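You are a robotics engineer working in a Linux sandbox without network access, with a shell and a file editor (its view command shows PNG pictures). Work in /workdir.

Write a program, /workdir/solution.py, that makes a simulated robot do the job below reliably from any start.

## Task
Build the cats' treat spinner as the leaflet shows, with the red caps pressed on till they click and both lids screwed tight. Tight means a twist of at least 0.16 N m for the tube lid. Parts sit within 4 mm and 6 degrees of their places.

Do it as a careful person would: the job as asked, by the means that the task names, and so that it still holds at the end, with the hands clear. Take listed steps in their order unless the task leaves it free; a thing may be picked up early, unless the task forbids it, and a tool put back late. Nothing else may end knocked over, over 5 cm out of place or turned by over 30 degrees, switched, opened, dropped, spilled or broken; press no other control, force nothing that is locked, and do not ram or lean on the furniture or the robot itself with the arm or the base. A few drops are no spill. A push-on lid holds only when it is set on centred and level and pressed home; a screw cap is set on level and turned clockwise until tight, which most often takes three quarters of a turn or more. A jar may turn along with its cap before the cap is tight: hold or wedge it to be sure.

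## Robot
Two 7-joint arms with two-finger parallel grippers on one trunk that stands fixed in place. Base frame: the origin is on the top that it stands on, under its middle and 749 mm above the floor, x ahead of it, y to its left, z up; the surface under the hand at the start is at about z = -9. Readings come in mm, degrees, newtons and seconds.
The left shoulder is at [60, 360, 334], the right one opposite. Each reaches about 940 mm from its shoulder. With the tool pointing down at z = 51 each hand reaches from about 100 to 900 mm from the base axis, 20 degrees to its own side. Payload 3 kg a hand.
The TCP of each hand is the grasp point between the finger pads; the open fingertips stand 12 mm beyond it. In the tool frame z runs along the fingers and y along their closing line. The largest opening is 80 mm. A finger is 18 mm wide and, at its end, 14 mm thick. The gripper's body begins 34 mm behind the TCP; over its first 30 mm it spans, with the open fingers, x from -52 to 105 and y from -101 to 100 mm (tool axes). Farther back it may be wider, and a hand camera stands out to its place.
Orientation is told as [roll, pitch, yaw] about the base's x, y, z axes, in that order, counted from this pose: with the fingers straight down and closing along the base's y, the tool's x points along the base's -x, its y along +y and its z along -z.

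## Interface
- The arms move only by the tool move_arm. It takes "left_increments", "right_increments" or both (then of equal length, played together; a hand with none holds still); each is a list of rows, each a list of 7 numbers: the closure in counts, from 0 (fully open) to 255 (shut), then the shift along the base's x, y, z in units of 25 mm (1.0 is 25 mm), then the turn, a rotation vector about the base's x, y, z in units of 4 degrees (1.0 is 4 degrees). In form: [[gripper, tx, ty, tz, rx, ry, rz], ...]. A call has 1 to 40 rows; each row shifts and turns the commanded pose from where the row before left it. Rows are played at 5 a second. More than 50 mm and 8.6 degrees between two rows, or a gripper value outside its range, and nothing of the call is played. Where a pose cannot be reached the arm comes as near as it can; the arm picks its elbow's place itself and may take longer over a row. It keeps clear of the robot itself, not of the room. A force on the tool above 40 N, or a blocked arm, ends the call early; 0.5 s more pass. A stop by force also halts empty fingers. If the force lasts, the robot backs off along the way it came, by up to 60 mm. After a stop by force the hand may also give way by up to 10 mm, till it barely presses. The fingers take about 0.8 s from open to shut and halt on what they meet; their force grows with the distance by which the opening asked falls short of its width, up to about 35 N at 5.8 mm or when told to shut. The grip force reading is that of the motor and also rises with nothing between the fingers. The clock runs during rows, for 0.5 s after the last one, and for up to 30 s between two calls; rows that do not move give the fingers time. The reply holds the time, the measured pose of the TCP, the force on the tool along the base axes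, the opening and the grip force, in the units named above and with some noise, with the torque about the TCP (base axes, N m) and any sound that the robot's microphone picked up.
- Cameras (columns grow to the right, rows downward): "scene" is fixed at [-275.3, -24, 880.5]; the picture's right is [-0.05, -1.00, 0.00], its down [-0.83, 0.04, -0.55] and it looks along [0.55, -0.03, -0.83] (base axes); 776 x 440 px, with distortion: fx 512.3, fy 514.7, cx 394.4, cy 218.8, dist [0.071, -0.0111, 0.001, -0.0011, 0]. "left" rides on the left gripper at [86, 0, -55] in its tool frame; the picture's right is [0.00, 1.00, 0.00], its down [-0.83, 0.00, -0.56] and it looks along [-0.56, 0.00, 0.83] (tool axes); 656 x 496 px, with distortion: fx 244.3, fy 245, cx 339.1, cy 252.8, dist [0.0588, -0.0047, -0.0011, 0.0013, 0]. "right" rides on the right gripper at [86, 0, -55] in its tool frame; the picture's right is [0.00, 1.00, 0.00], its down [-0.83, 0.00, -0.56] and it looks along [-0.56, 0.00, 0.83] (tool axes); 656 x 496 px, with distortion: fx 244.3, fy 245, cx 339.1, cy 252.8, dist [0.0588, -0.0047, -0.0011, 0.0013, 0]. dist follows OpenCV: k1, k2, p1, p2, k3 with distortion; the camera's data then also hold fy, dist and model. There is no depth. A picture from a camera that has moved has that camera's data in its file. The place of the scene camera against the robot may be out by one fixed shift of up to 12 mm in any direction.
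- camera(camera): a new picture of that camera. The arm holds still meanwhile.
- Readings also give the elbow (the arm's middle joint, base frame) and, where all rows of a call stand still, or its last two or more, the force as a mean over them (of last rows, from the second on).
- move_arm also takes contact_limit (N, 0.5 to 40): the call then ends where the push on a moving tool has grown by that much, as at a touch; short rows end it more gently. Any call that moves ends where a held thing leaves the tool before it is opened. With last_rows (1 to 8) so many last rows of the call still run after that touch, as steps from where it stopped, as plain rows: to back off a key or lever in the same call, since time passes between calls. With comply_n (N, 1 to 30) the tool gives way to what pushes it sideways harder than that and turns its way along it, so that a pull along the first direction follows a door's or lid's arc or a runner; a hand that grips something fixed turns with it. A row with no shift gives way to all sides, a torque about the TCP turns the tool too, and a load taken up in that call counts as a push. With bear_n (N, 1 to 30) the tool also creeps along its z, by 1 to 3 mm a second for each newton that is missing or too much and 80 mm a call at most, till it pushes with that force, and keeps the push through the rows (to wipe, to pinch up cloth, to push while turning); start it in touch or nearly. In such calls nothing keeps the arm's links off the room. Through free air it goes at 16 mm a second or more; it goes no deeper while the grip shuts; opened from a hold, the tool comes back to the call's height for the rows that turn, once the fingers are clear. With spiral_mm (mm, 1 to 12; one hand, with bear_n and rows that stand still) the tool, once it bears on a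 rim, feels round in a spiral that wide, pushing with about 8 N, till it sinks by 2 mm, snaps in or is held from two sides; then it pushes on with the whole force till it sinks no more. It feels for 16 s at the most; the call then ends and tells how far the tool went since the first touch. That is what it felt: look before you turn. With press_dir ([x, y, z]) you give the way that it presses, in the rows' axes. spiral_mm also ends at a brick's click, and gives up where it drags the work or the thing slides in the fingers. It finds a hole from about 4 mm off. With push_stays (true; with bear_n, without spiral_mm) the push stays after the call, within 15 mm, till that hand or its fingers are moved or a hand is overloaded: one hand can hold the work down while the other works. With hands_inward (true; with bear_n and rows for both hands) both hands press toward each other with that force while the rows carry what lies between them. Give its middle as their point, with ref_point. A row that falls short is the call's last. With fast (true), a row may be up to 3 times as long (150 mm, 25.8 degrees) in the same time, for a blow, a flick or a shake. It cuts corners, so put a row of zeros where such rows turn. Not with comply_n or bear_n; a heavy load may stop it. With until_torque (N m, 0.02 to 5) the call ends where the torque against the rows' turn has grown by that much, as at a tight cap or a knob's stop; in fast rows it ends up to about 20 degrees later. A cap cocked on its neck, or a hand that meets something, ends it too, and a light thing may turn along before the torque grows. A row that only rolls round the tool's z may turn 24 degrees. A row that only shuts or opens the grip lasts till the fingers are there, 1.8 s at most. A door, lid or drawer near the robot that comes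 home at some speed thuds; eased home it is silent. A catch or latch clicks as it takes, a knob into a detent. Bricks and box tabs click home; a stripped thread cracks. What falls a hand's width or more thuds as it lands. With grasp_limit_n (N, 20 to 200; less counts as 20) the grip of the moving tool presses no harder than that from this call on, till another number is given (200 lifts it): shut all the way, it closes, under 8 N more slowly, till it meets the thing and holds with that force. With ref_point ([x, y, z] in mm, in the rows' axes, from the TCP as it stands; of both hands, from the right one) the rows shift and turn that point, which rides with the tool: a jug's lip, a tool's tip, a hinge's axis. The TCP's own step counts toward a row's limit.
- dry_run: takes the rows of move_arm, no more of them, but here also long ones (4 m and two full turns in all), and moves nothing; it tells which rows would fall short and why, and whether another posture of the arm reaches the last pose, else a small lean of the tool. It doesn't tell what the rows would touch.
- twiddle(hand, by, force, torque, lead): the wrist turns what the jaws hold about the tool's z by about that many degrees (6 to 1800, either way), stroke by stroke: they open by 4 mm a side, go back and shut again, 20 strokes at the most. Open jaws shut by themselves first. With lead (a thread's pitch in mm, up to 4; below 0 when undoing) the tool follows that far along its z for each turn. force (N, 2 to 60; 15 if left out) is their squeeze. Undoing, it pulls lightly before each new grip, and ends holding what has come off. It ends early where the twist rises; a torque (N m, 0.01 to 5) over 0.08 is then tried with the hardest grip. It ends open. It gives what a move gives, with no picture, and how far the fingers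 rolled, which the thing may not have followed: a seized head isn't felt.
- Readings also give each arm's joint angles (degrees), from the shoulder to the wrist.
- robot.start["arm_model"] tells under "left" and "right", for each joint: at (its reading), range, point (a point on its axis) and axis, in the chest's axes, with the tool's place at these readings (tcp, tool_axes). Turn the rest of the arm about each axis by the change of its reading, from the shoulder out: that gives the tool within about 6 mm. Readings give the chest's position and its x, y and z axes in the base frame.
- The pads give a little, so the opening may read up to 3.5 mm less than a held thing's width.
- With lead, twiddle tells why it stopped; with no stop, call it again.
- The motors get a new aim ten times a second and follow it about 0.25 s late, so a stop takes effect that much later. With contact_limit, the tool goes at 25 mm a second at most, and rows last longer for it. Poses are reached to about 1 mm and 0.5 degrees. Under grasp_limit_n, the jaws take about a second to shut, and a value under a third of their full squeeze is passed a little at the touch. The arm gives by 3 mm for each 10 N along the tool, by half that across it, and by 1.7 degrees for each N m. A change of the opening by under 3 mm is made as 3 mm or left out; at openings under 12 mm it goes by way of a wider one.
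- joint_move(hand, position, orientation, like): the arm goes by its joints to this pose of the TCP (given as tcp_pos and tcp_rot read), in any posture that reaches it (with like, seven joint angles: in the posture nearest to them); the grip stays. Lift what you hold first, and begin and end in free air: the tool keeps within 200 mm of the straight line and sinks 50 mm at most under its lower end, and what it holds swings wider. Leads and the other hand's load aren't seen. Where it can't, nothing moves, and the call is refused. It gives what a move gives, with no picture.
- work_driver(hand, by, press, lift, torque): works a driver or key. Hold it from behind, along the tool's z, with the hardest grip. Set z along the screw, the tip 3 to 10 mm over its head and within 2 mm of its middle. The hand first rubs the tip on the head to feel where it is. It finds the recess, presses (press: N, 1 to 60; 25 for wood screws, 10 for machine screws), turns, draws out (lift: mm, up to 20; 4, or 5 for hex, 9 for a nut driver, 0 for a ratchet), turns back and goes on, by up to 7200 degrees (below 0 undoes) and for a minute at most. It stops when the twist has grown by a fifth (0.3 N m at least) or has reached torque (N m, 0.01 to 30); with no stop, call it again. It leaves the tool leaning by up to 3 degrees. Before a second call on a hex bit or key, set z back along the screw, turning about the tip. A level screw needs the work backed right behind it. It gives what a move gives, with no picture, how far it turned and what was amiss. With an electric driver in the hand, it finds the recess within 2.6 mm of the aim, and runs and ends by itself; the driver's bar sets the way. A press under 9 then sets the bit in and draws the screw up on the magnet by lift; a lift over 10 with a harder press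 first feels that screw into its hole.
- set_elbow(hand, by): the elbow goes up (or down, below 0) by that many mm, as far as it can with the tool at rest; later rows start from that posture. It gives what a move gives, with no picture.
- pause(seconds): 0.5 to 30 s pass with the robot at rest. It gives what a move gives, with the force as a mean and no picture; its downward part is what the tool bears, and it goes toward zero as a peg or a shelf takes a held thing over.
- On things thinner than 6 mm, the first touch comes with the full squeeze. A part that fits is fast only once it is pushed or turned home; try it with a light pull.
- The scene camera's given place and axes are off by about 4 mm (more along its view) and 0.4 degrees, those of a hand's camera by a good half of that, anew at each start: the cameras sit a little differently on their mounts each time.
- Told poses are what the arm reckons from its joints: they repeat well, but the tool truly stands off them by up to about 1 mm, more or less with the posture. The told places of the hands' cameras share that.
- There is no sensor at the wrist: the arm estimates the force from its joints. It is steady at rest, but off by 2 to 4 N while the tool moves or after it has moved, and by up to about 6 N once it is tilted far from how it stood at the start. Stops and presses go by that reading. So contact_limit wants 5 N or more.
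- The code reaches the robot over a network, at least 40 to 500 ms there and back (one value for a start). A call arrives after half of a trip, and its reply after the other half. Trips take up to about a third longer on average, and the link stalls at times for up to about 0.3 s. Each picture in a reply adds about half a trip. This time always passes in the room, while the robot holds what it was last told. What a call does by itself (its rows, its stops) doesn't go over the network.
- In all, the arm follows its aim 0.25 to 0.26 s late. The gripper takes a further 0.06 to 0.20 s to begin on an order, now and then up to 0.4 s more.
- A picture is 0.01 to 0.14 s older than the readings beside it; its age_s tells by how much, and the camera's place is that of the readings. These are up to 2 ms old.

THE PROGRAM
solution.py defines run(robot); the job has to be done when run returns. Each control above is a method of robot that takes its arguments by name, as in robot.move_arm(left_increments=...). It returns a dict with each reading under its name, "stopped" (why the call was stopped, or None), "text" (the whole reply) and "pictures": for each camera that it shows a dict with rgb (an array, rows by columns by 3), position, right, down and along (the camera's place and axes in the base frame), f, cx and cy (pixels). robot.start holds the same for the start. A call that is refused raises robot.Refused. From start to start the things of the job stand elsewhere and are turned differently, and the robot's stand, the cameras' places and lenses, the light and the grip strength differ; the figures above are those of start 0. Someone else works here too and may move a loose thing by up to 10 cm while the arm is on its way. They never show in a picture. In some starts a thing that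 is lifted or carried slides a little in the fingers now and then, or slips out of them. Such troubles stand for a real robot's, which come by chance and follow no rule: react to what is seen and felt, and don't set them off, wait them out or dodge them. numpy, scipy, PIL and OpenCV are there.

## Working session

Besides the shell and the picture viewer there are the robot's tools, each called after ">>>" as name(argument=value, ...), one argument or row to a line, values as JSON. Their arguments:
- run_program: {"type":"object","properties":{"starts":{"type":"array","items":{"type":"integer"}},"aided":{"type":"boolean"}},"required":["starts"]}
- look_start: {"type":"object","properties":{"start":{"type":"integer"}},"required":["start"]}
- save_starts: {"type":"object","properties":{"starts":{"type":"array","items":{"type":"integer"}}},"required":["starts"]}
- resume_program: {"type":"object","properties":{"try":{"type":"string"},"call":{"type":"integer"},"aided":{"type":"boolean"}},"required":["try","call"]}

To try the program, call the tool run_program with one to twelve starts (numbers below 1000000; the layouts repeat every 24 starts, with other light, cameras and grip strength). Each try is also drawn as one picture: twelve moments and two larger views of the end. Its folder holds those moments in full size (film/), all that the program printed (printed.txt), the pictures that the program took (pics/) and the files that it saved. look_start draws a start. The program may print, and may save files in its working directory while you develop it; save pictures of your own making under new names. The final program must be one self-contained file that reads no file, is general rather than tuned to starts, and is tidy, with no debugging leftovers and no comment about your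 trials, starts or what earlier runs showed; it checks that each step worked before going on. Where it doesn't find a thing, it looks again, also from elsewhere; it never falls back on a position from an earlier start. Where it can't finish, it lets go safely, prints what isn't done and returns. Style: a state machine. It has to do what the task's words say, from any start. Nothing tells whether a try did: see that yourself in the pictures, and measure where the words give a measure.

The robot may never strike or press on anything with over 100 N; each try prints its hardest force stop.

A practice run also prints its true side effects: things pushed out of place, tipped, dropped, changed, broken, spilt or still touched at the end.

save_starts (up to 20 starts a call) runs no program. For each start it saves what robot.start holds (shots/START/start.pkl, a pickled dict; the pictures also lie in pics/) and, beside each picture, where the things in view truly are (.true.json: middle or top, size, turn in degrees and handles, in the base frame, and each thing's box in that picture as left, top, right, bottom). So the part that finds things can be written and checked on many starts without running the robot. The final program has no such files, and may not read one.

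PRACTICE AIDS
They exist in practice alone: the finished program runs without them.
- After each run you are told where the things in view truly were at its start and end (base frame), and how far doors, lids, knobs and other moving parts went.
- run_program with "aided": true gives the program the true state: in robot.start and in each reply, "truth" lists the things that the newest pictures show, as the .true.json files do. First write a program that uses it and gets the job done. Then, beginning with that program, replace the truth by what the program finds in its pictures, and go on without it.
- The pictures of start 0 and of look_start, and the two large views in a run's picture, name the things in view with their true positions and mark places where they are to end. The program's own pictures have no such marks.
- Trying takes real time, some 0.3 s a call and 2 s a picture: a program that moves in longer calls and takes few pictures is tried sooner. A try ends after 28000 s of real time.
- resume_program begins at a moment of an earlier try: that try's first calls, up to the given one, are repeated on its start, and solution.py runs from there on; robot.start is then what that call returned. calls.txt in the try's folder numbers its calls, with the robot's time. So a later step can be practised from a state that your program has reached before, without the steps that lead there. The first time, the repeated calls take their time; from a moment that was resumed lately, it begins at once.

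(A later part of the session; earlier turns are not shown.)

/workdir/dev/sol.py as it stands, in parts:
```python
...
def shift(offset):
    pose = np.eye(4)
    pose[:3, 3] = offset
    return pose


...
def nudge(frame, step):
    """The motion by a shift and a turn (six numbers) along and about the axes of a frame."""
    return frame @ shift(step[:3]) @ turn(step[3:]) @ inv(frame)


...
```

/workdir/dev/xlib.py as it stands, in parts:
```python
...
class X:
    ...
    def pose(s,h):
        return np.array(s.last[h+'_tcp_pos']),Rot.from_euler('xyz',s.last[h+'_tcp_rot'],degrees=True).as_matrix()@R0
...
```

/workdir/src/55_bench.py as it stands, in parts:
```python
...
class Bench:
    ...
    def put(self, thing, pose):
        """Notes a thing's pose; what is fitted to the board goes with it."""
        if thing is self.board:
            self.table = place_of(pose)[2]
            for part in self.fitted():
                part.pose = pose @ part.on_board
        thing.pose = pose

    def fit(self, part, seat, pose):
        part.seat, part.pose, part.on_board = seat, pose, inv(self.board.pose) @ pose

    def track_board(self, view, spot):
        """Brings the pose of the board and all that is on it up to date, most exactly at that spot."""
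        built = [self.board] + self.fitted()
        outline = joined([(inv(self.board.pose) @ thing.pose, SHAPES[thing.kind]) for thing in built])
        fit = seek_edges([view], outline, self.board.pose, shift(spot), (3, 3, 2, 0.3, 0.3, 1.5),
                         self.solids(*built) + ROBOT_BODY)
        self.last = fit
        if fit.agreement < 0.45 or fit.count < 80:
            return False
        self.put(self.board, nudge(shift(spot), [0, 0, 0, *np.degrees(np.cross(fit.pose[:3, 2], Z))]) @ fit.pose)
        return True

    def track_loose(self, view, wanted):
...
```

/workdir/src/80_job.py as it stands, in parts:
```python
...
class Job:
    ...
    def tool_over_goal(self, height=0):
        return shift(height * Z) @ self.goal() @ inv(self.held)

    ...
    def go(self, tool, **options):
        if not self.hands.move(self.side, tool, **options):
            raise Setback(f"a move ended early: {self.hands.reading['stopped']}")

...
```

```bash
cd /workdir && cat src/60_hands.py src/65_eyes.py src/70_planning.py
```

```text
# ---------------------------------------------------------------- moving

PARKED = {"left": np.array([45., -45, 0, 105, 0, 135, 0]), "right": np.array([0., -45, 0, 105, 0, 135, 0])}


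class Setback(Exception):
    """A step did not work; the state machine decides how to go on."""


def tool_at(position, yaw=0, pitch=0):
    return shift(position) @ turn(yaw * Z) @ turn(pitch * Y) @ TOOL_DOWN


class Hands:
    """The robot's controls in terms of poses, with the latest readings."""

    def __init__(self, robot):
        self.robot, self.reading = robot, robot.start
        self.arms = {side: Arm(side, robot.start) for side in SIDES}
        self.closure = dict.fromkeys(SIDES, 0)
        self.sounds = []

    def tool(self, side):
        pose = shift(self.reading[side + "_tcp_pos"])
        pose[:3, :3] = Rotation.from_euler("xyz", self.reading[side + "_tcp_rot"], degrees=True).as_matrix()
        return pose @ TOOL_DOWN

    def posture(self, side):
        return np.array(self.reading[side + "_joint angles"])

    def force(self, side):
        return np.array(self.reading[side + "_wrist_force"])

    def opening(self, side):
        return self.reading[side + "_opening"]

    def call(self, control, **arguments):
        """Runs a control and tells whether it ran to its end."""
        try:
            self.reading = getattr(self.robot, control)(**arguments)
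        except self.robot.Refused as refusal:
            raise Setback(f"{control} was refused: {refusal}") from None
        self.sounds += [line for line in self.reading["text"].splitlines() if line.startswith("heard")]
        return not self.reading["stopped"]

    def rows(self, side, tools, step):
        rows, last = [], self.tool(side)
        for tool in tools:
            offset, rotation = place_of(tool) - place_of(last), turn_of(tool @ inv(last))
            count = min(int(max(norm(offset) / step, norm(rotation) / 7)) + 1, 36 // len(tools))
            rows += [[self.closure[side], *(offset / count / 25).tolist(),
                      *(rotation / count / 4).tolist()]] * count
            last = tool
        return rows

    def move(self, side, *tools, step=30, rest=0, **options):
        """Goes straight through these poses, then stands still for some rows."""
        rows = self.rows(side, tools, step) + [[self.closure[side], 0, 0, 0, 0, 0, 0]] * rest
        return self.call("move_arm", **{side + "_increments": rows}, **options)

    def move_by(self, side, offset, **options):
        return self.move(side, shift(offset) @ self.tool(side), **options)

    def can_move(self, side, *tools):
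        reply = self.robot.dry_run(**{side + "_increments": self.rows(side, tools, 30)})
        return "fall short" not in reply["text"]

    def grip(self, side, opening):
        closure = int(round(255 * (1 - opening / 80)))
        if closure != self.closure[side]:
            self.closure[side] = closure
            self.move(side, rest=1)

    def swing(self, side, posture):
        """Goes by the joints, in legs short enough for the tool to stay near a straight line."""
        arm, start = self.arms[side], self.posture(side)
        tips = place_of(arm.frames(np.linspace(start, posture, 15))[:, 7])
        if (norm(tips - np.linspace(tips[0], tips[-1], 15), axis=1).max() > 120
                or tips[:, 2].min() < min(tips[0, 2], tips[-1, 2]) - 25):
            return self.swing(side, (start + posture) / 2) and self.swing(side, posture)
        tool = arm.tool(posture)
        angles = Rotation.from_matrix((tool @ TOOL_DOWN)[:3, :3]).as_euler("xyz", degrees=True)
        return self.call("joint_move", hand=side, position=place_of(tool).tolist(),
                         orientation=angles.tolist(), like=posture.tolist())


class Eyes:
    """The hands' cameras. Where each truly sits is worked out from how it sees its own fingers."""

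    def __init__(self, hands, bench):
        self.hands, self.bench, self.corrections = hands, bench, {}

    def shoot(self, side):
        """A picture taken at rest, with the tool's pose and opening."""
        self.hands.call("pause", seconds=0.6)
        picture = self.hands.robot.camera(camera=side)["pictures"][side]
        return picture, self.hands.tool(side), self.hands.opening(side)

    def calibrate(self, side, shots):
        views = [View(picture) for picture, _, _ in shots]
        for view, (_, tool, _) in zip(views, shots):
            view.pose = inv(tool) @ view.pose
        mount = views[0].pose
        fit = seek_edges(views, FINGERS, np.eye(4), mount, (7, 7, 11, 0.05, 0.05, 0.2))
        if fit.agreement < 0.4:
            raise Setback(f"the {side} camera does not make out its fingers")
        self.corrections[side] = inv(mount) @ inv(fit.pose) @ mount

    def view(self, side, picture, tool, opening):
        view = View(picture)
        view.pose = view.pose @ self.corrections[side]
        view.blank_out(placed(tool, hand_in_view(opening)))
        view.balance(self.bench.bare_table(place_of(view.pose)))
        return view

    def look(self, side):
        return self.view(side, *self.shoot(side))


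# ---------------------------------------------------------------- choosing what to move how

# tool is the tool's pose in the part's frame; a grasp with fits can put the part in its seat.
Grasp = namedtuple("Grasp", "tool width cost fits")

# A move of one part to a seat, or with seat None to a better spot on the table. grasp is the tool's
# pose in the part's frame, goal the part's pose in the frame of its seat, or in the base frame.
Move = namedtuple("Move", "cost part side grasp width opening seat goal")

# Heights of a part above its seat: where it first may touch, and where it is clear of everything.
ENTRY = {"upright": 20, "tube": 31, "cap": 9, "lid": 8}
CLEAR = {"upright": 95, "tube": 115, "cap": 50, "lid": 40}
SYMMETRIES = {kind: [turn(angle * Z) for angle in range(0, 360, 30 if kind == "lid" else 180)]
              for kind in SEATS}
TRAVEL_HEIGHT = 80
LIFT = 115


def upright_grasps():
    """A slanted grasp takes an upright off the table and stands it up without letting go."""
    fitting = [Grasp(tool_at((-7.5, 0, z), 0, -slant), 40, cost, True)
               for slant, z, cost in ((45, 37.5, 0), (45, 52, 0.6), (55, 42, 0.4), (65, 52, 1.2))]
    shifting = [Grasp(tool_at((-7, 0, z), 0, -slant) @ turn(roll * Z), 40, abs(z) / 50 + abs(slant - 90) / 30, False)
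                for z in (0, -45, 45) for slant in (90, 70, 110) for roll in (0, 180)]
    return fitting + shifting


def top_grasps(height, width, yaw=0):
    return [Grasp(tool_at((0, 0, height + abs(pitch) / 15), yaw, pitch), width, abs(pitch) / 12, yaw == 0)
            for pitch in (0, 15, -15, 30, -25)]


GRASPS = {"upright": upright_grasps(), "tube": top_grasps(29, 44),
          "cap": top_grasps(6, 46.5) + top_grasps(6, 22.5, 90), "lid": top_grasps(6.5, 49.5)}


def load_balls(kind, held):
    """Balls that mark the extent of a held part, in the tool frame."""
    points = np.vstack([corners(solid._replace(round=False)) for solid in SHAPES[kind].solids[:4]])
    return np.column_stack([apply(held, 0.9 * points), np.full(len(points), 5)])


class Planner:
    EASY = 7

    def __init__(self, bench, arms):
        self.bench, self.arms, self.known = bench, arms, {}

    def room(self, side, solids, opening, load=None):
        other = OTHER[side]
        return Room(self.arms[side], solids, self.arms[other].balls(PARKED[other])[0][0], opening, load)

    def reach_cost(self, side, solids, opening, tool, height):
        """How awkward it is to come straight down to a pose; infinite if it cannot be done."""
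        costs = self.room(side, solids, opening).postures_along([shift(height * Z) @ tool, tool])[1]
        return min(costs, default=np.inf)

    def picks(self, part, pose, side, grasp):
        """The ways to take a part with this grasp: cost, the turn of the grasp, the opening."""
        solids = self.bench.obstacles(part)
        for symmetry in SYMMETRIES[part.kind]:
            tool = pose @ symmetry @ grasp.tool
            for spare, gap, cost in ((16, 2, 0), (7, 0.5, 0.8), (4, 0.5, 2)):
                opening = grasp.width + spare
                if self.room(side, self.bench.solids(part), opening).tip_gap(tool) > gap:
                    yield cost + self.reach_cost(side, solids, opening, tool, LIFT), symmetry, opening
                    break

    def best_pick(self, part, pose, side, grasp):
        return min(self.picks(part, pose, side, grasp), key=first, default=(np.inf, None, None))

    def best_fit(self, kind, seat, side, grasp, filled=()):
        """The cost and the part's turn for fitting it, if the seats in filled were taken before."""
        key = (kind, seat, side, id(grasp), frozenset(filled))
            seats = [self.bench.board.pose @ pose for pose in SEATS[kind]]
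            solids = self.bench.obstacles() + [solid for other in filled
                                               for solid in placed(seats[other], SHAPES[kind].solids)]
            self.known[key] = min(
                ((grasp.cost + self.reach_cost(side, solids, grasp.width + 12, seats[seat] @ goal @ grasp.tool,
                                               CLEAR[kind]), goal) for goal in (np.eye(4), turn(180 * Z))), key=first)

    def next_seats(self, kind):
        """The seats that may be filled next, with the cost that each choice adds for the rest."""
        seats = self.bench.open_seats(kind)
        if kind != "upright":
            return dict.fromkeys(seats, 0)

        def cost_after(order):
            return sum(min(50, *(self.best_fit(kind, seat, side, grasp, order[:index])[0]
                                 for side in SIDES for grasp in GRASPS[kind] if grasp.fits))
                       for index, seat in enumerate(order) if index)

        return {seat: min(cost_after(order) for order in itertools.permutations(seats) if order[0] == seat)
                for seat in seats}

    def fitting_moves(self, part, pose):
        seats = self.next_seats(part.kind)
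        for side, grasp in itertools.product(SIDES, GRASPS[part.kind]):
            if not grasp.fits:
                continue
            fits = {seat: self.best_fit(part.kind, seat, side, grasp) for seat in seats}
            seat = min(seats, key=lambda seat: seats[seat] + fits[seat][0])
            cost, goal = fits[seat]
            if cost < np.inf:
                pick_cost, symmetry, opening = self.best_pick(part, pose, side, grasp)
                if pick_cost < np.inf:
                    yield Move(cost + pick_cost + seats[seat] - min(seats.values()), part, side,
                               symmetry @ grasp.tool, grasp.width, opening, seat, goal @ inv(symmetry))

    def free_spots(self, part):
        """Spots on the table that both arms reach and that have much room round them."""
        spots = grid((220, -380), (560, 300), 20, self.bench.table).reshape(-1, 3)
        room = np.minimum(distance_to(self.bench.solids(part), spots + 8 * Z),
                          distance_to(self.bench.bounds() + self.bench.leaflet.solids() + ROBOT_BODY, spots) - 70)
        merit = np.where(room > 55, room.clip(0, 130) - norm(spots[:, :2] - (370, 0), axis=1) / 8, -np.inf)
        for _ in range(5):
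            if merit.max() > -np.inf:
                spot = spots[merit.argmax()]
                merit[norm(spots - spot, axis=1) < 90] = -np.inf
                yield spot

    def shifting_moves(self, part):
        """Moves that lay a part down where it is easier to take for fitting."""
        picks = sorted(((grasp.cost + cost, side, symmetry @ grasp.tool, grasp.width, opening)
                        for side, grasp in itertools.product(SIDES, GRASPS[part.kind])
                        for cost, symmetry, opening in self.picks(part, part.pose, side, grasp)
                        if cost < np.inf), key=first)[:6]
        solids, lie = self.bench.obstacles(part), LIES[part.kind][0]
        if part.kind == "upright" and part.pose[2, 0] > 0:
            lie = lie @ turn(180 * Z)
        for spot, yaw in itertools.product(self.free_spots(part), range(0, 360, 45) if picks else ()):
            goal = shift(spot) @ turn(yaw * Z) @ lie
            if distance_to(self.bench.solids(part), load_balls(part.kind, goal)[:, :3]).min() < 30:
                continue
            cost, *how = min(((cost + self.reach_cost(side, solids, width + 12, goal @ grasp, LIFT),
                               side, grasp, width, opening) for cost, side, grasp, width, opening in picks), key=first)
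            if cost < np.inf:
                for then in self.fitting_moves(part, goal):
                    yield Move(3 + (cost + then.cost) * 0.6, part, *how, None, goal)

    def best_move(self, kind):
        parts = [part for part in self.bench.loose() if part.kind == kind]
        moves = [move for part in parts for move in self.fitting_moves(part, part.pose)]
        for part in parts:
            if min(map(first, moves), default=np.inf) > self.EASY:
                moves += self.shifting_moves(part)
        return min(moves, key=first, default=None)
```

```bash
cd /workdir && cat src/80_job.py dev/dbg.py dev/common.py dev/build.sh
```

```text
# ---------------------------------------------------------------- the job

# Poses (position, yaw, pitch) from which the hands' cameras cover the table between them.
LOOKOUTS = {"right": [((350, -330, 430), -15, 10), ((380, -520, 430), -50, 20),
                      ((380, -150, 430), 50, 20), ((270, -110, 400), 110, 25)],
            "left": [((350, 170, 440), 35, 15), ((380, 60, 430), -30, 10), ((250, 110, 400), -110, 25)]}
MOST_SETBACKS = 25
LID_TORQUE = 0.3
SCREWING_HEIGHT = 163.5
LID_TRAVEL = 4.8


class State(Enum):
    SURVEY = auto()
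    SEARCH = auto()
    CHOOSE = auto()
    APPROACH = auto()
    GRASP = auto()
    CARRY = auto()
    LAY_DOWN = auto()
    ALIGN = auto()
    INSERT = auto()
    PRESS = auto()
    SCREW = auto()
    CHECK = auto()
    RECOVER = auto()
    FINISH = auto()
    DONE = auto()


class Job:
    """The state machine. Each state is the method of its name, which returns the next state."""

    def __init__(self, robot):
        self.hands, self.bench = Hands(robot), Bench()
        self.eyes = Eyes(self.hands, self.bench)
        self.side, self.move, self.held = "right", None, None
        self.setbacks, self.tries = [], 0

    def run(self):
        state = State.SURVEY
        while state is not State.DONE:
            state = self.step(state)

    def step(self, state):
        try:
            return getattr(self, state.name.lower())()
        except Setback as setback:
            self.setbacks.append(str(setback))
            return State.RECOVER if len(self.setbacks) < MOST_SETBACKS else State.FINISH

    # ---- helpers

    def tool(self):
        return self.hands.tool(self.side)

    def goal(self):
        """Where the part of the present move is to go."""
        move = self.move
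        if move.seat is None:
            return move.goal
        return self.bench.board.pose @ SEATS[move.part.kind][move.seat] @ move.goal

    def tool_over_goal(self, height=0):
        return shift(height * Z) @ self.goal() @ inv(self.held)

    def height_over_goal(self):
        return (place_of(self.tool() @ self.held) - place_of(self.goal()))[2]

    def room(self, side, *without, floor=0, load=None):
        other = OTHER[side]
        other_balls = self.hands.arms[other].balls(self.hands.posture(other))[0][0]
        return Room(self.hands.arms[side], self.bench.obstacles(*without, floor=floor), other_balls,
                    self.hands.opening(side), load)

    def travel(self, side, postures):
        """Goes to the first of these postures to which there is a clear way."""
        load = load_balls(self.move.part.kind, self.held) if self.held is not None else None
        room = self.room(side, floor=TRAVEL_HEIGHT, load=load)
        for posture in postures:
            way = room.way(self.hands.posture(side), posture)
            if way is not None:
                if not all(self.hands.swing(side, leg) for leg in way[1:]):
                    raise Setback(f"the {side} arm was stopped on its way")
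                return
        raise Setback(f"the {side} arm finds no way")

    def park(self, side):
        if np.abs(self.hands.posture(side) - PARKED[side]).max() > 15:
            self.travel(side, [PARKED[side]])

    def use(self, side):
        self.park(OTHER[side])
        self.side = side

    def postures_along(self, *tools, without=()):
        postures, costs = self.room(self.side, *without).postures_along(list(tools))
        return postures[np.argsort(costs + norm(postures - self.hands.posture(self.side), axis=1) / 200)[:4]]

    def go(self, tool, **options):
        if not self.hands.move(self.side, tool, **options):
            raise Setback(f"a move ended early: {self.hands.reading['stopped']}")

    def check_hold(self):
        if abs(self.hands.opening(self.side) - self.move.width) > 4:
            raise Setback(f"the {self.move.part.kind} is not held")

    def measure(self):
        """Takes a picture to see how the part sits in the hand, and where the board is."""
        kind, bench = self.move.part.kind, self.bench
        view = self.eyes.look(self.side)
        self.check_hold()
        fit = seek_edges([view], SHAPES[kind], self.tool() @ self.held, self.tool(), (4, 0.3, 4, 0.5, 6, 0.5))
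        if fit.agreement < 0.4:
            raise Setback(f"the {kind} does not sit in the hand as it should")
        self.held = inv(self.tool()) @ fit.pose
        view.blank_out(placed(fit.pose, SHAPES[kind].solids))
        if self.move.seat is not None and not bench.track_board(view, place_of(self.goal())):
            raise Setback("the board is not where it was")

    # ---- states

    def survey(self):
        hands, bench, views = self.hands, self.bench, []
        for side in SIDES:
            x, _, z = place_of(hands.tool(side))
            if z < 400 and bench.wall is None:
                hands.move_by(side, (np.clip(430 - x, -120, 0), 0, 420 - z))
        for side, lookouts in LOOKOUTS.items():
            self.use(side)
            hands.grip(side, 80)
            shots = []
            for lookout in lookouts:
                postures = self.postures_along(tool_at(*lookout))
                if len(postures):
                    self.travel(side, postures)
                    shots.append(self.eyes.shoot(side))
            if side not in self.eyes.corrections:
                self.eyes.calibrate(side, shots)
            views += [self.eyes.view(side, *shot) for shot in shots]
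        bench.find(views, bench.missing())
        bench.wall = bench.wall or TopView(views, bench.table, *WHOLE_TABLE, 6).wall()
        if bench.missing() or bench.wall is None:
            raise Setback("not everything was found")
        return State.CHOOSE

    def search(self):
        return State.SURVEY

    def choose(self):
        if self.bench.missing():
            return State.SEARCH
        kind = next((kind for kind in SEATS if self.bench.open_seats(kind)), None)
        if kind is None:
            return State.FINISH
        self.move, self.tries = Planner(self.bench, self.hands.arms).best_move(kind), 0
        if self.move is None:
            raise Setback(f"no {kind} can be reached")
        return State.APPROACH

    def approach(self):
        move, part = self.move, self.move.part
        planned = part.pose @ move.grasp
        self.use(move.side)
        self.hands.grip(self.side, move.opening)
        self.travel(self.side, self.postures_along(shift(LIFT * Z) @ planned, planned, without=[part]))
        for height in (LIFT, 40):
            if height < LIFT:
                self.go(shift(height * Z) @ part.pose @ move.grasp, step=15)
            self.bench.track_loose(self.eyes.look(self.side), part)
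            if part.pose is None or not near(part.pose @ move.grasp, planned, 8, 8):
                self.go(shift(LIFT * Z) @ planned)
                return State.CHOOSE
        return State.GRASP

    def grasp(self):
        part = self.move.part
        tool = part.pose @ self.move.grasp
        self.hands.move(self.side, shift(30 * Z) @ tool, tool, step=5, contact_limit=10)
        if not near(self.tool(), tool, 2.5, 2):
            raise Setback(f"the fingers met something beside the {part.kind}")
        self.hands.grip(self.side, 0)
        self.held, part.pose = inv(self.tool()) @ part.pose, None
        self.check_hold()
        self.go(shift(LIFT * Z) @ tool, step=15)
        self.check_hold()
        return State.CARRY

    def carry(self):
        height = LIFT if self.move.seat is None else CLEAR[self.move.part.kind]
        self.travel(self.side, self.postures_along(self.tool_over_goal(height), self.tool_over_goal()))
        self.measure()
        return State.LAY_DOWN if self.move.seat is None else State.ALIGN

    def lay_down(self):
        self.go(self.tool_over_goal(12), step=15)
        self.hands.move(self.side, self.tool_over_goal(-0.5), step=2, contact_limit=7)
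        self.let_go()
        self.go(shift(LIFT * Z) @ self.tool())
        return State.CHOOSE

    def let_go(self):
        self.move.part.pose, self.held = self.tool() @ self.held, None
        self.hands.grip(self.side, self.move.width + 12)

    def align(self):
        height = ENTRY[self.move.part.kind] + 7
        self.hands.move(self.side, self.tool_over_goal(self.height_over_goal()))
        for _ in range(3):
            self.go(self.tool_over_goal(height), step=12)
            self.measure()
            if near(self.tool(), self.tool_over_goal(height), 1.5, 1):
                break
        return State.INSERT

    def insert(self):
        hands, kind = self.hands, self.move.part.kind
        self.go(self.tool_over_goal(ENTRY[kind] + 3), step=2)
        hands.move(self.side, self.tool_over_goal(ENTRY[kind] + 1), self.tool_over_goal(-1), step=2, contact_limit=7)
        if self.height_over_goal() > 4:
            self.check_hold()
            hands.move(self.side, rest=10, bear_n=10, spiral_mm=3, press_dir=[0, 0, -1])
        self.check_hold()
        if self.height_over_goal() > 4:
            self.tries += 1
            if self.tries > 2:
                raise Setback(f"the {kind} does not go in")
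            return State.ALIGN
        if kind == "cap":
            return State.PRESS
        self.let_go()
        return State.SCREW if kind == "lid" else State.CHECK

    def press(self):
        hands = self.hands
        hands.sounds.clear()
        for depth in (5, 3, 2, 1):
            hands.move_by(self.side, -depth * Z, step=1)
            if any("snap" in sound for sound in hands.sounds):
                break
        else:
            raise Setback("the cap does not click")
        self.let_go()
        return State.CHECK

    def screw(self):
        hands = self.hands
        tool = tool_at((*place_of(self.goal())[:2], self.bench.table + SCREWING_HEIGHT), yaw_of(self.tool()) + 180)
        self.go(tool)
        hands.call("twiddle", hand=self.side, by=1080, force=30, torque=LID_TORQUE, lead=0.3)
        hands.call("twiddle", hand=self.side, by=1080, force=30, torque=LID_TORQUE, lead=0.3)
        return State.CHECK

    def check(self):
        part, goal = self.move.part, self.goal()
        self.go(shift(60 * Z) @ self.tool(), step=15)
        if part.kind == "lid":
            goal = goal @ shift(-LID_TRAVEL * Z)
        view = self.eyes.look(self.side)
        fit = max((seek_edges([view], SHAPES[part.kind], goal @ turn(angle * Z), goal, (2, 2, 3, 2, 1, 8),
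                              self.bench.solids(part)) for angle in range(0, 120 if part.kind == "lid" else 1, 15)),
                  key=lambda fit: fit.agreement)
        self.checked = fit
        self.bench.fit(part, self.move.seat, fit.pose if part.kind == "lid" else goal)
        self.go(shift(40 * Z) @ self.tool())
        return State.CHOOSE

    def recover(self):
        return State.FINISH

    def finish(self):
        for side in SIDES:
            try:
                self.park(side)
            except Setback:
                pass
        return State.DONE


def run(robot):
    Job(robot).run()


import pickle,time
def log(*a): print(*a,file=open('log.txt','a'))
KIND={'spinner board':'board','slotted upright':'upright','treat tube':'tube','end cap':'cap','tube lid':'lid'}
class Dbg(Job):
    def __init__(s,robot):
        np.set_printoptions(precision=1,suppress=True,linewidth=190)
        Job.__init__(s,robot); s.n=0; s.truth=[]; H=s.hands; call=H.call; cam=robot.camera; s.quiet=True
        def c(control,**k):
            s.n+=1; r=call(control,**k); R=H.reading
            ex=[l[:110] for l in R['text'].splitlines() if not l.startswith(('left_','right_','chest','time','truth'))]
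            if ex or 'contact_limit' in k or 'bear_n' in k: log('    #%d'%s.n,control,place_of(H.tool(s.side)),'F',H.force(s.side),'o',H.opening(s.side),'h %.1f'%s.height_over_goal() if s.held is not None else '',ex)
            return r
        def camera(**k):
            s.n+=1; r=cam(**k); s.truth=r.get('truth',[]); return r
        H.call=c; robot.camera=camera
        tl=s.bench.track_loose
        def track_loose(v,p):
            was={q:q.pose for q in s.bench.loose()}; tl(v,p)
            log('    #%d loose'%s.n,p.kind,'LOST' if p.pose is None else (place_of(p.pose)-place_of(was[p]),round(float(turn_of(p.pose@inv(was[p]))[2]),1)),s.err(p.kind,p.pose),[(q.kind,None if q.pose is None else place_of(q.pose)) for q in was if q is not p and q.pose is not was[q]])
        s.bench.track_loose=track_loose
    def err(s,kind,pose):
        c=[t for t in s.truth if KIND.get(t['name'])==kind]
        if pose is None or not c: return ''
        p=place_of(pose)+(16.5*Z if kind=='board' else 0); t=min(c,key=lambda t:norm(t['centre']-p)); return 'err%s tilt%s'%(p-t['centre'],t['tilt'])
    def measure(s):
        h,b=s.held,s.bench.board.pose
        try: return Job.measure(s)
        finally:
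            if s.held is not None and s.bench.board.pose is not None:
                D=s.held@inv(h); log('    #%d held'%s.n,place_of(D),turn_of(D),'ag',['%.2f/%d'%f[1:] for f in FITS[-2:]],s.err(s.move.part.kind,s.tool()@s.held),'board',place_of(s.bench.board.pose)-place_of(b),s.err('board',s.bench.board.pose))
    def step(s,state):
        t=time.time(); n=len(s.setbacks)
        B=Bench();B.__dict__={k:v for k,v in s.bench.__dict__.items() if not callable(v)}
        if state in(State.CHOOSE,State.RECOVER,State.SEARCH,State.FINISH): s.dump(state)
        new=Job.step(s,state); m=s.move; x=''
        if state is State.CHOOSE and new is State.APPROACH: x='%s %s seat %s cost %.1f slant %d open %d at %s'%(m.part.kind,m.side,m.seat,m.cost,round(angle_between(m.grasp[:3,2],-Z)),m.opening,place_of(m.part.pose))+('' if m.seat is not None else ' to %s'%place_of(m.goal))
        if state is State.CHECK and len(s.setbacks)==n: f=FITS[-1] if not hasattr(s,'checked') else s.checked; D=inv(s.goal())@f.pose; x='%.2f/%d %s %s %s'%(f.agreement,f.count,place_of(D),turn_of(D),s.err(m.part.kind,s.goal()))
        if state is State.SURVEY: x='%.1f %s'%(s.bench.table,s.bench.wall)
        if x or len(s.setbacks)>n or state not in(State.APPROACH,State.GRASP,State.CARRY,State.ALIGN,State.INSERT): log('#%d'%s.n,'%.0fs'%s.hands.reading['time'],state.name,'(%.0f)'%(time.time()-t),x,*['SETBACK '+a for a in s.setbacks[n:]])
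        return new
    def dump(s,state):
        B=s.bench; m=s.move
        STATES[s.n]=dict(state=state.name,things=[dict(t.__dict__) for t in B.things],table=B.table,wall=B.wall,cor=dict(s.eyes.corrections),side=s.side,held=s.held,closure=dict(s.hands.closure),move=None if m is None else tuple(m._replace(part=B.things.index(m.part))),q={k:s.hands.posture(k) for k in SIDES})
        pickle.dump(STATES,open('states.pkl','wb'))
STATES={};FITS=[];_seek=seek_edges
def seek_edges(*a,**k): f=_seek(*a,**k); FITS.append(f); return f
def run(robot): Dbg(robot).run()
from sol import *
import pickle,glob,time,json,sys
from lay import truth
from cam import tile
np.set_printoptions(precision=2,suppress=True,linewidth=170)
def load(i):
    d=pickle.load(open(sorted(glob.glob(f'/workdir/runs/0*_start{i}/data.pkl'))[0],'rb'))
    s=pickle.load(open(f'/workdir/shots/{i}/start.pkl','rb'))
    return s,d,truth(i)
def tableof(T): return np.mean([t['centre'][2]-(16 if 'upr' in t['name'] else t['size'][2])/2 for t in T]+[t['foot_top_z'][0] for t in T])
def mk(p,tool,op,table,C=np.eye(4)):
    v=View(p);v.pose=v.pose@C
    if tool is not None:
        v.blank_out(placed(tool,hand_in_view(op)))
    v.balance(grid((100,-560),(560,300),8,table).reshape(-1,3)); return v
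def draw(v,items,k=3,pad=25):
    P=[v.project(v.edges_seen(o,p,ot)[0]) for o,p,ot in items]; A=np.vstack(P)
    x0,y0=np.maximum(A.min(0)-pad,0).astype(int);x1,y1=(A.max(0)+pad).astype(int)
    im=np.clip(v.rgb[y0:y1,x0:x1,::-1],0,255).astype(np.uint8); k=min(k,600/max(im.shape))
    im=cv2.resize(im,None,fx=k,fy=k,interpolation=cv2.INTER_CUBIC)
    for Q,c in zip(P,[(0,255,0),(255,255,0),(255,0,255)]*5):
        for q in Q: cv2.circle(im,tuple((((q-[x0,y0]+.5)*k-.5)*16).astype(int).tolist()),12,c,-1,cv2.LINE_AA,4)
    return im
KIND={'spinner board':'board','slotted upright':'upright','treat tube':'tube','end cap':'cap','tube lid':'lid'}
def tpose(t,tz):
    k=KIND.get(t['name'],'leaflet'); h={'board':0,'upright':8,'tube':47.5,'cap':8.5,'lid':8,'leaflet':0}[k]
    P=shift([*t['centre'][:2],tz+h])@turn(t['yaw']*Z)
    return k,(P@turn(90*Y) if k=='upright' else P)
def picf(f):
    j=json.load(open(f[:-4]+'.json')); j['rgb']=cv2.imread(f)[...,::-1]; return j
def rect(v,F,w,h,k,grid=0):
    a,b=np.meshgrid(np.arange(-w*k,w*k+1)/k,np.arange(-h*k,h*k+1)/k)
    P=apply(F,np.stack([a.ravel(),b.ravel(),0*a.ravel()],1)).reshape(a.shape+(3,))
    im=cv2.remap(v.rgb,v.project(P).astype(np.float32),None,cv2.INTER_CUBIC).clip(0,255).astype(np.uint8)[...,::-1].copy()
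    if grid: im[((a%grid==0)&(np.round(b*k)%3==0))|((b%grid==0)&(np.round(a*k)%3==0))]=(0,255,0); im[(a==0)|(b==0)]=(255,255,0)
    return im
def survey(i,tags=('survey',)):
    cal=pickle.load(open('/workdir/dev/cal.pkl','rb'));s,d,T=load(i);tz=tableof(T);vs=[]
    for tag,sd,p,t,o in d:
        if tag in tags and sd!='scene': v=mk(p,t,o,tz,cal[i,sd]); vs.append(v)
    return vs,[tpose(t,tz) for t in T],tz
#!/bin/bash
# build.sh [extra files]: dev/sol.py = clean program, solution.py = program + extras
cd /workdir; cat src/[0-9]*.py > dev/sol.py; cat dev/sol.py "$@" > solution.py
```

```bash
cd /workdir && ls runs/011_start1/pics | tail; cat dev/mont.py; python dev/mont.py 2 1 runs/011_start1/pics/04*_right.png runs/011_start3/pics/04*_right.png runs/011_start1/pics/034_right.png runs/011_start3/pics/034_right.png
```

```text
028_left.json
028_left.png
031_left.json
031_left.png
040_right.json
040_right.png
044_right.json
044_right.png
053_right.json
053_right.png
import sys,cv2,numpy as np
# usage: mont.py cols scale files[:x0,y0,x1,y1]...
cols=int(sys.argv[1]);sc=float(sys.argv[2]);ims=[]
for f in sys.argv[3:]:
    c=None
    if ':' in f: f,c=f.split(':');c=list(map(int,c.split(',')))
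    im=cv2.imread(f)
    if c: im=im[c[1]:c[3],c[0]:c[2]]
    im=cv2.resize(im,None,fx=sc,fy=sc,interpolation=cv2.INTER_CUBIC if sc>1 else cv2.INTER_AREA)
    cv2.putText(im,f.split('/')[-1][:-4],(3,12),0,0.45,(0,255,255));ims.append(im)
H=max(i.shape[0] for i in ims);W=max(i.shape[1] for i in ims)
out=np.zeros((H*((len(ims)+cols-1)//cols),W*cols,3),np.uint8)
for k,i in enumerate(ims): out[k//cols*H:k//cols*H+i.shape[0],k%cols*W:k%cols*W+i.shape[1]]=i
cv2.imwrite('/workdir/dev/a.png',out)[ WARN:0@0.028] global loadsave.cpp:275 findDecoder imread_('runs/011_start1/pics/034_right.png'): can't open/read file: check file path/integrity
Traceback (most recent call last):
  File "/workdir/dev/mont.py", line 9, in <module>
    im=cv2.resize(im,None,fx=sc,fy=sc,interpolation=cv2.INTER_CUBIC if sc>1 else cv2.INTER_AREA)
cv2.error: OpenCV(4.12.0) /io/opencv/modules/imgproc/src/resize.cpp:4208: error: (-215:Assertion failed) !ssize.empty() in function 'resize'
```

View /workdir/dev/a.png

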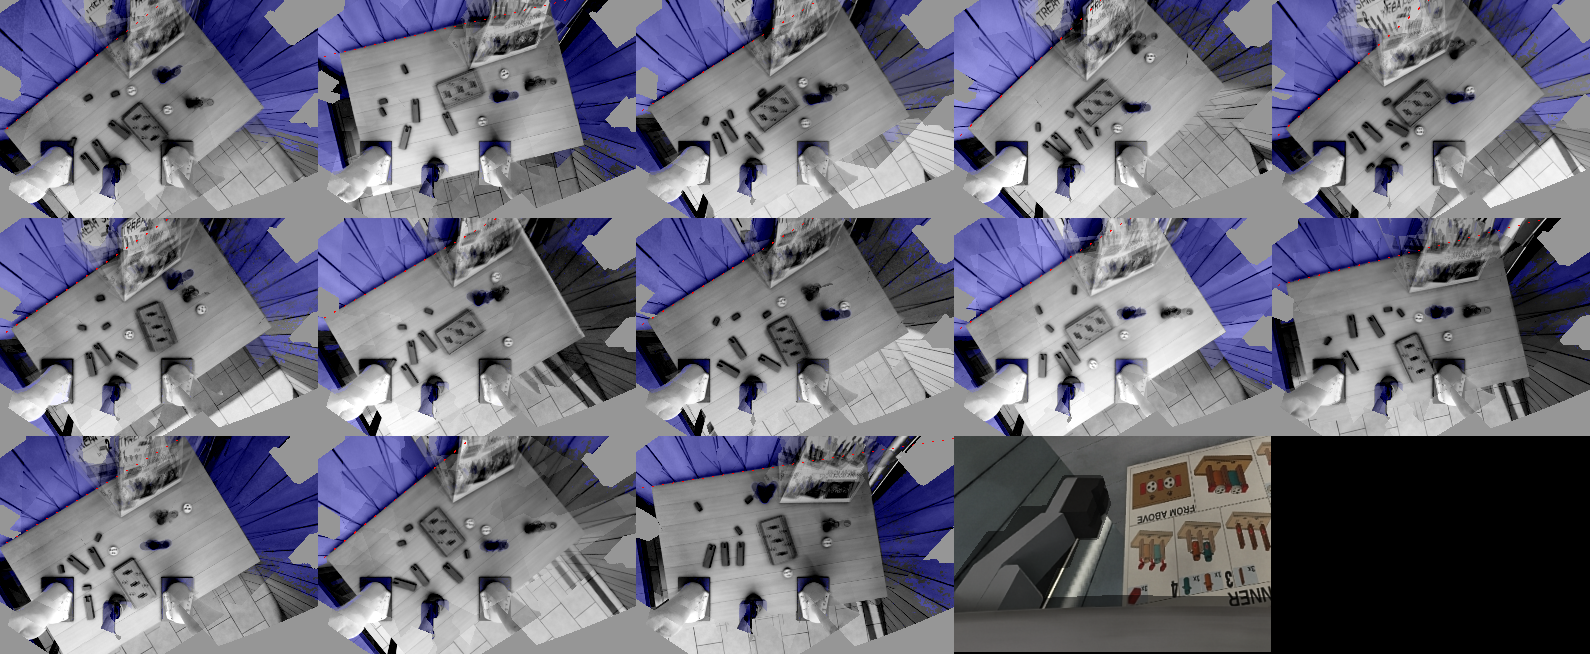

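```bash
cd /workdir && ls runs/011_start3/pics | tail -6; cat runs/011_start1/calls.txt | tail -22 | cut -c1-150; python dev/mont.py 2 1 runs/011_start1/pics/053_right.png $(ls runs/011_start3/pics/*.png | tail -1) runs/011_start1/pics/044_right.png runs/011_start1/pics/040_right.png
```

```text
038_right.json
038_right.png
041_right.json
041_right.png
050_right.json
050_right.png
21 35.8 s pause
22 36.4 s camera
23 39.1 s joint_move
24 40.6 s pause
25 41.1 s camera
26 62.9 s joint_move
27 64.6 s move_arm
28 67.6 s joint_move
29 69.9 s joint_move
30 71.4 s pause
31 71.9 s camera
32 74.5 s move_arm
33 76.0 s pause
34 76.5 s camera
35 79.8 s move_arm
36 81.1 s move_arm
37 83.6 s move_arm
38 88.2 s joint_move
39 90.1 s joint_move
40 91.8 s pause
41 92.4 s camera
42 97.8 s joint_move
```

View /workdir/dev/a.png

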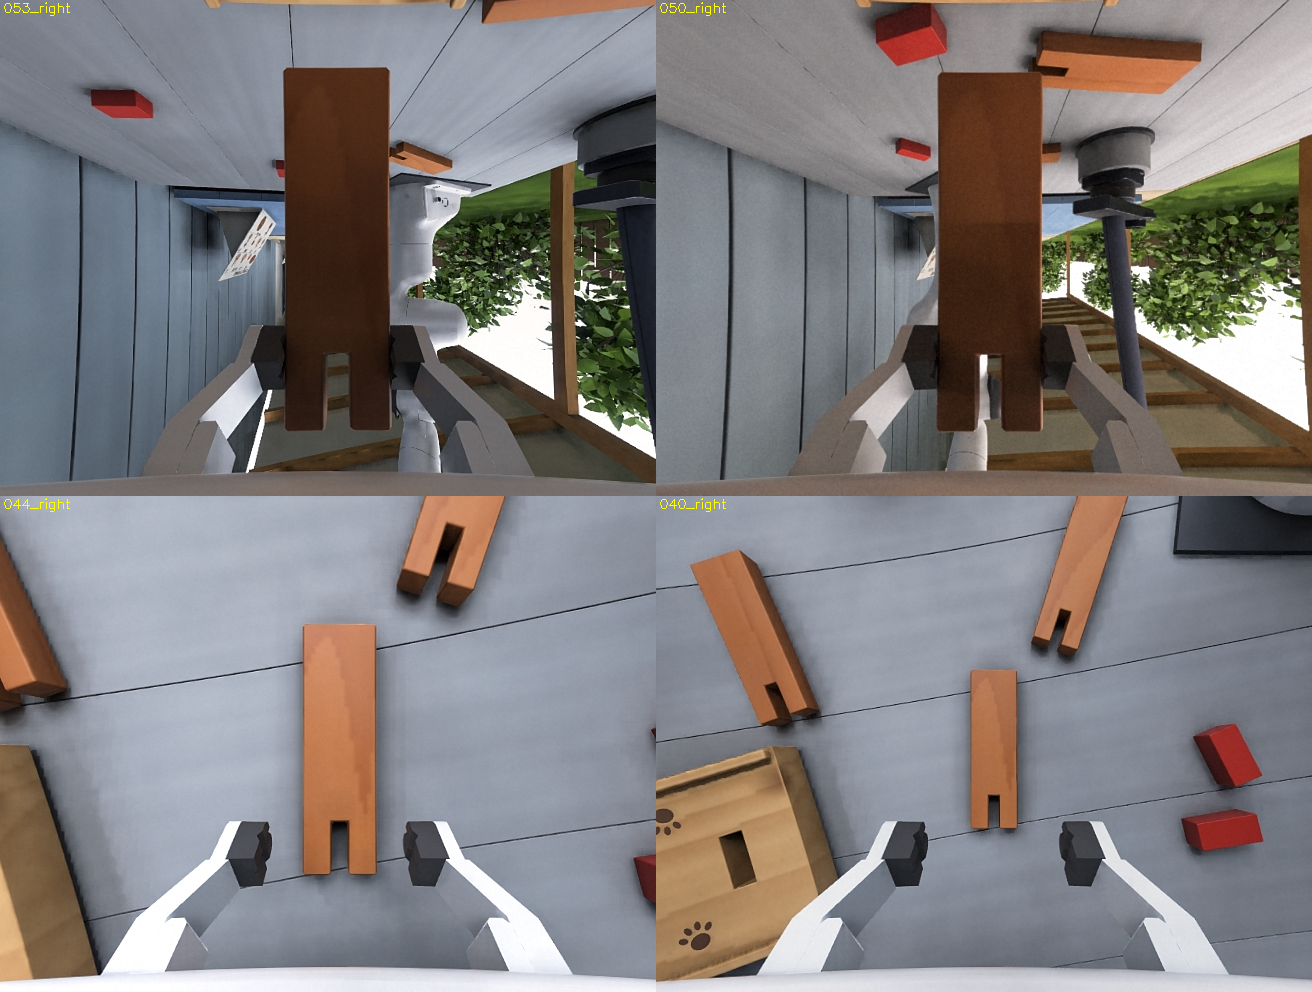

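```bash
cd /workdir && python - <<'E'
import re
p='src/55_bench.py'; s=open(p).read()
s=s.replace("""        self.last = fit
        if fit.agreement < 0.45 or fit.count < 80:
            return False
        self.put(self.board, nudge(shift(spot), [0, 0, 0, *np.degrees(np.cross(fit.pose[:3, 2], Z))]) @ fit.pose)
        return True
""","""        if fit.count >= 60 and fit.agreement >= 0.45:
            self.put(self.board, nudge(shift(spot), [0, 0, 0, *np.degrees(np.cross(fit.pose[:3, 2], Z))]) @ fit.pose)
        return fit.count < 60 or fit.agreement >= 0.45
""")
open(p,'w').write(s)
p='src/80_job.py'; s=open(p).read()
s=s.replace("self.go(self.tool_over_goal(height), step=12)","self.go(self.tool_over_goal(height), step=5, contact_limit=9)")
open(p,'w').write(s)
E
dev/build.sh dev/dbg.py
```

```text
(no output)
```

>>> run_program(
  starts=[1,3],
  aided=true,
)

```text
start 1: the program ran to its end; ended at 704 s after 304 calls; force stops 0; side effects: none; picture: runs/012_start1/film.png
truly, at the start (base frame, mm): spinner board middle [461.0, -145.0, 13.0], turned -69.0 degrees; slotted upright middle [180.0, 178.0, 4.0], turned -14.0 degrees; slotted upright middle [337.0, 115.0, 4.0], turned 4.0 degrees; slotted upright middle [261.0, -87.0, 4.0], turned 25.0 degrees; treat tube middle [413.0, -370.0, 44.0], turned -92.0 degrees; treat tube middle [482.0, -557.0, 44.0], turned 73.0 degrees; end cap middle [585.0, 181.0, 5.0], turned -65.0 degrees; end cap middle [393.0, 309.0, 5.0], turned 15.0 degrees; end cap middle [331.0, 311.0, 5.0], turned 119.0 degrees; tube lid middle [556.0, -411.0, 4.0], turned 28.0 degrees; tube lid middle [278.0, -278.0, 4.0], turned -171.0 degrees; leaflet middle [742.0, -372.0, 129.0], turned -72.0 degrees
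truly, at the end (base frame, mm): spinner board middle [457.0, -144.0, 13.0], turned -69.0 degrees; slotted upright middle [459.0, -145.0, 72.0], turned 111.0 degrees; slotted upright middle [428.0, -70.0, 71.0], turned 111.0 degrees; slotted upright middle [484.0, -219.0, 71.0], turned 111.0 degrees; treat tube middle [472.0, -184.0, 102.0], turned -74.0 degrees; treat tube middle [446.0, -101.0, 100.0], turned 113.0 degrees; end cap middle [462.0, -147.0, 140.0], turned -69.0 degrees; end cap middle [483.0, -221.0, 138.0], turned -69.0 degrees; end cap middle [427.0, -67.0, 138.0], turned 111.0 degrees; tube lid middle [474.0, -183.0, 146.0], turned -74.0 degrees; tube lid middle [436.0, -110.0, 145.0], turned 67.0 degrees

start 3: the program ran to its end; ended at 296 s after 164 calls; force stops 0; side effects: ws post2 is still touched; picture: runs/012_start3/film.png
truly, at the start (base frame, mm): spinner board middle [386.0, -156.0, 12.0], turned -49.0 degrees; slotted upright middle [102.0, 108.0, 3.0], turned 50.0 degrees; slotted upright middle [149.0, 60.0, 3.0], turned 44.0 degrees; slotted upright middle [176.0, -74.0, 3.0], turned 33.0 degrees; treat tube middle [353.0, -350.0, 43.0], turned 162.0 degrees; treat tube middle [703.0, -384.0, 43.0], turned 165.0 degrees; end cap middle [320.0, 8.0, 4.0], turned 149.0 degrees; end cap middle [242.0, 196.0, 4.0], turned -89.0 degrees; end cap middle [216.0, -156.0, 4.0], turned -75.0 degrees; tube lid middle [237.0, -273.0, 4.0], turned -132.0 degrees; tube lid middle [652.0, -468.0, 4.0], turned 60.0 degrees; leaflet middle [733.0, -167.0, 128.0], turned -45.0 degrees
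truly, at the end (base frame, mm): spinner board middle [396.0, -160.0, 12.0], turned -50.0 degrees; slotted upright middle [358.0, -128.0, 90.0], turned -46.0 degrees; slotted upright middle [346.0, -99.0, 70.0], turned 130.0 degrees; slotted upright middle [183.0, -360.0, 636.0], turned 1.0 degrees; treat tube middle [353.0, -350.0, 43.0], turned 162.0 degrees; treat tube middle [703.0, -384.0, 43.0], turned 165.0 degrees; end cap middle [320.0, 8.0, 4.0], turned 149.0 degrees; end cap middle [242.0, 196.0, 4.0], turned -89.0 degrees; end cap middle [216.0, -156.0, 4.0], turned -75.0 degrees; tube lid middle [237.0, -273.0, 4.0], turned -132.0 degrees; tube lid middle [652.0, -468.0, 4.0], turned 60.0 degrees
```

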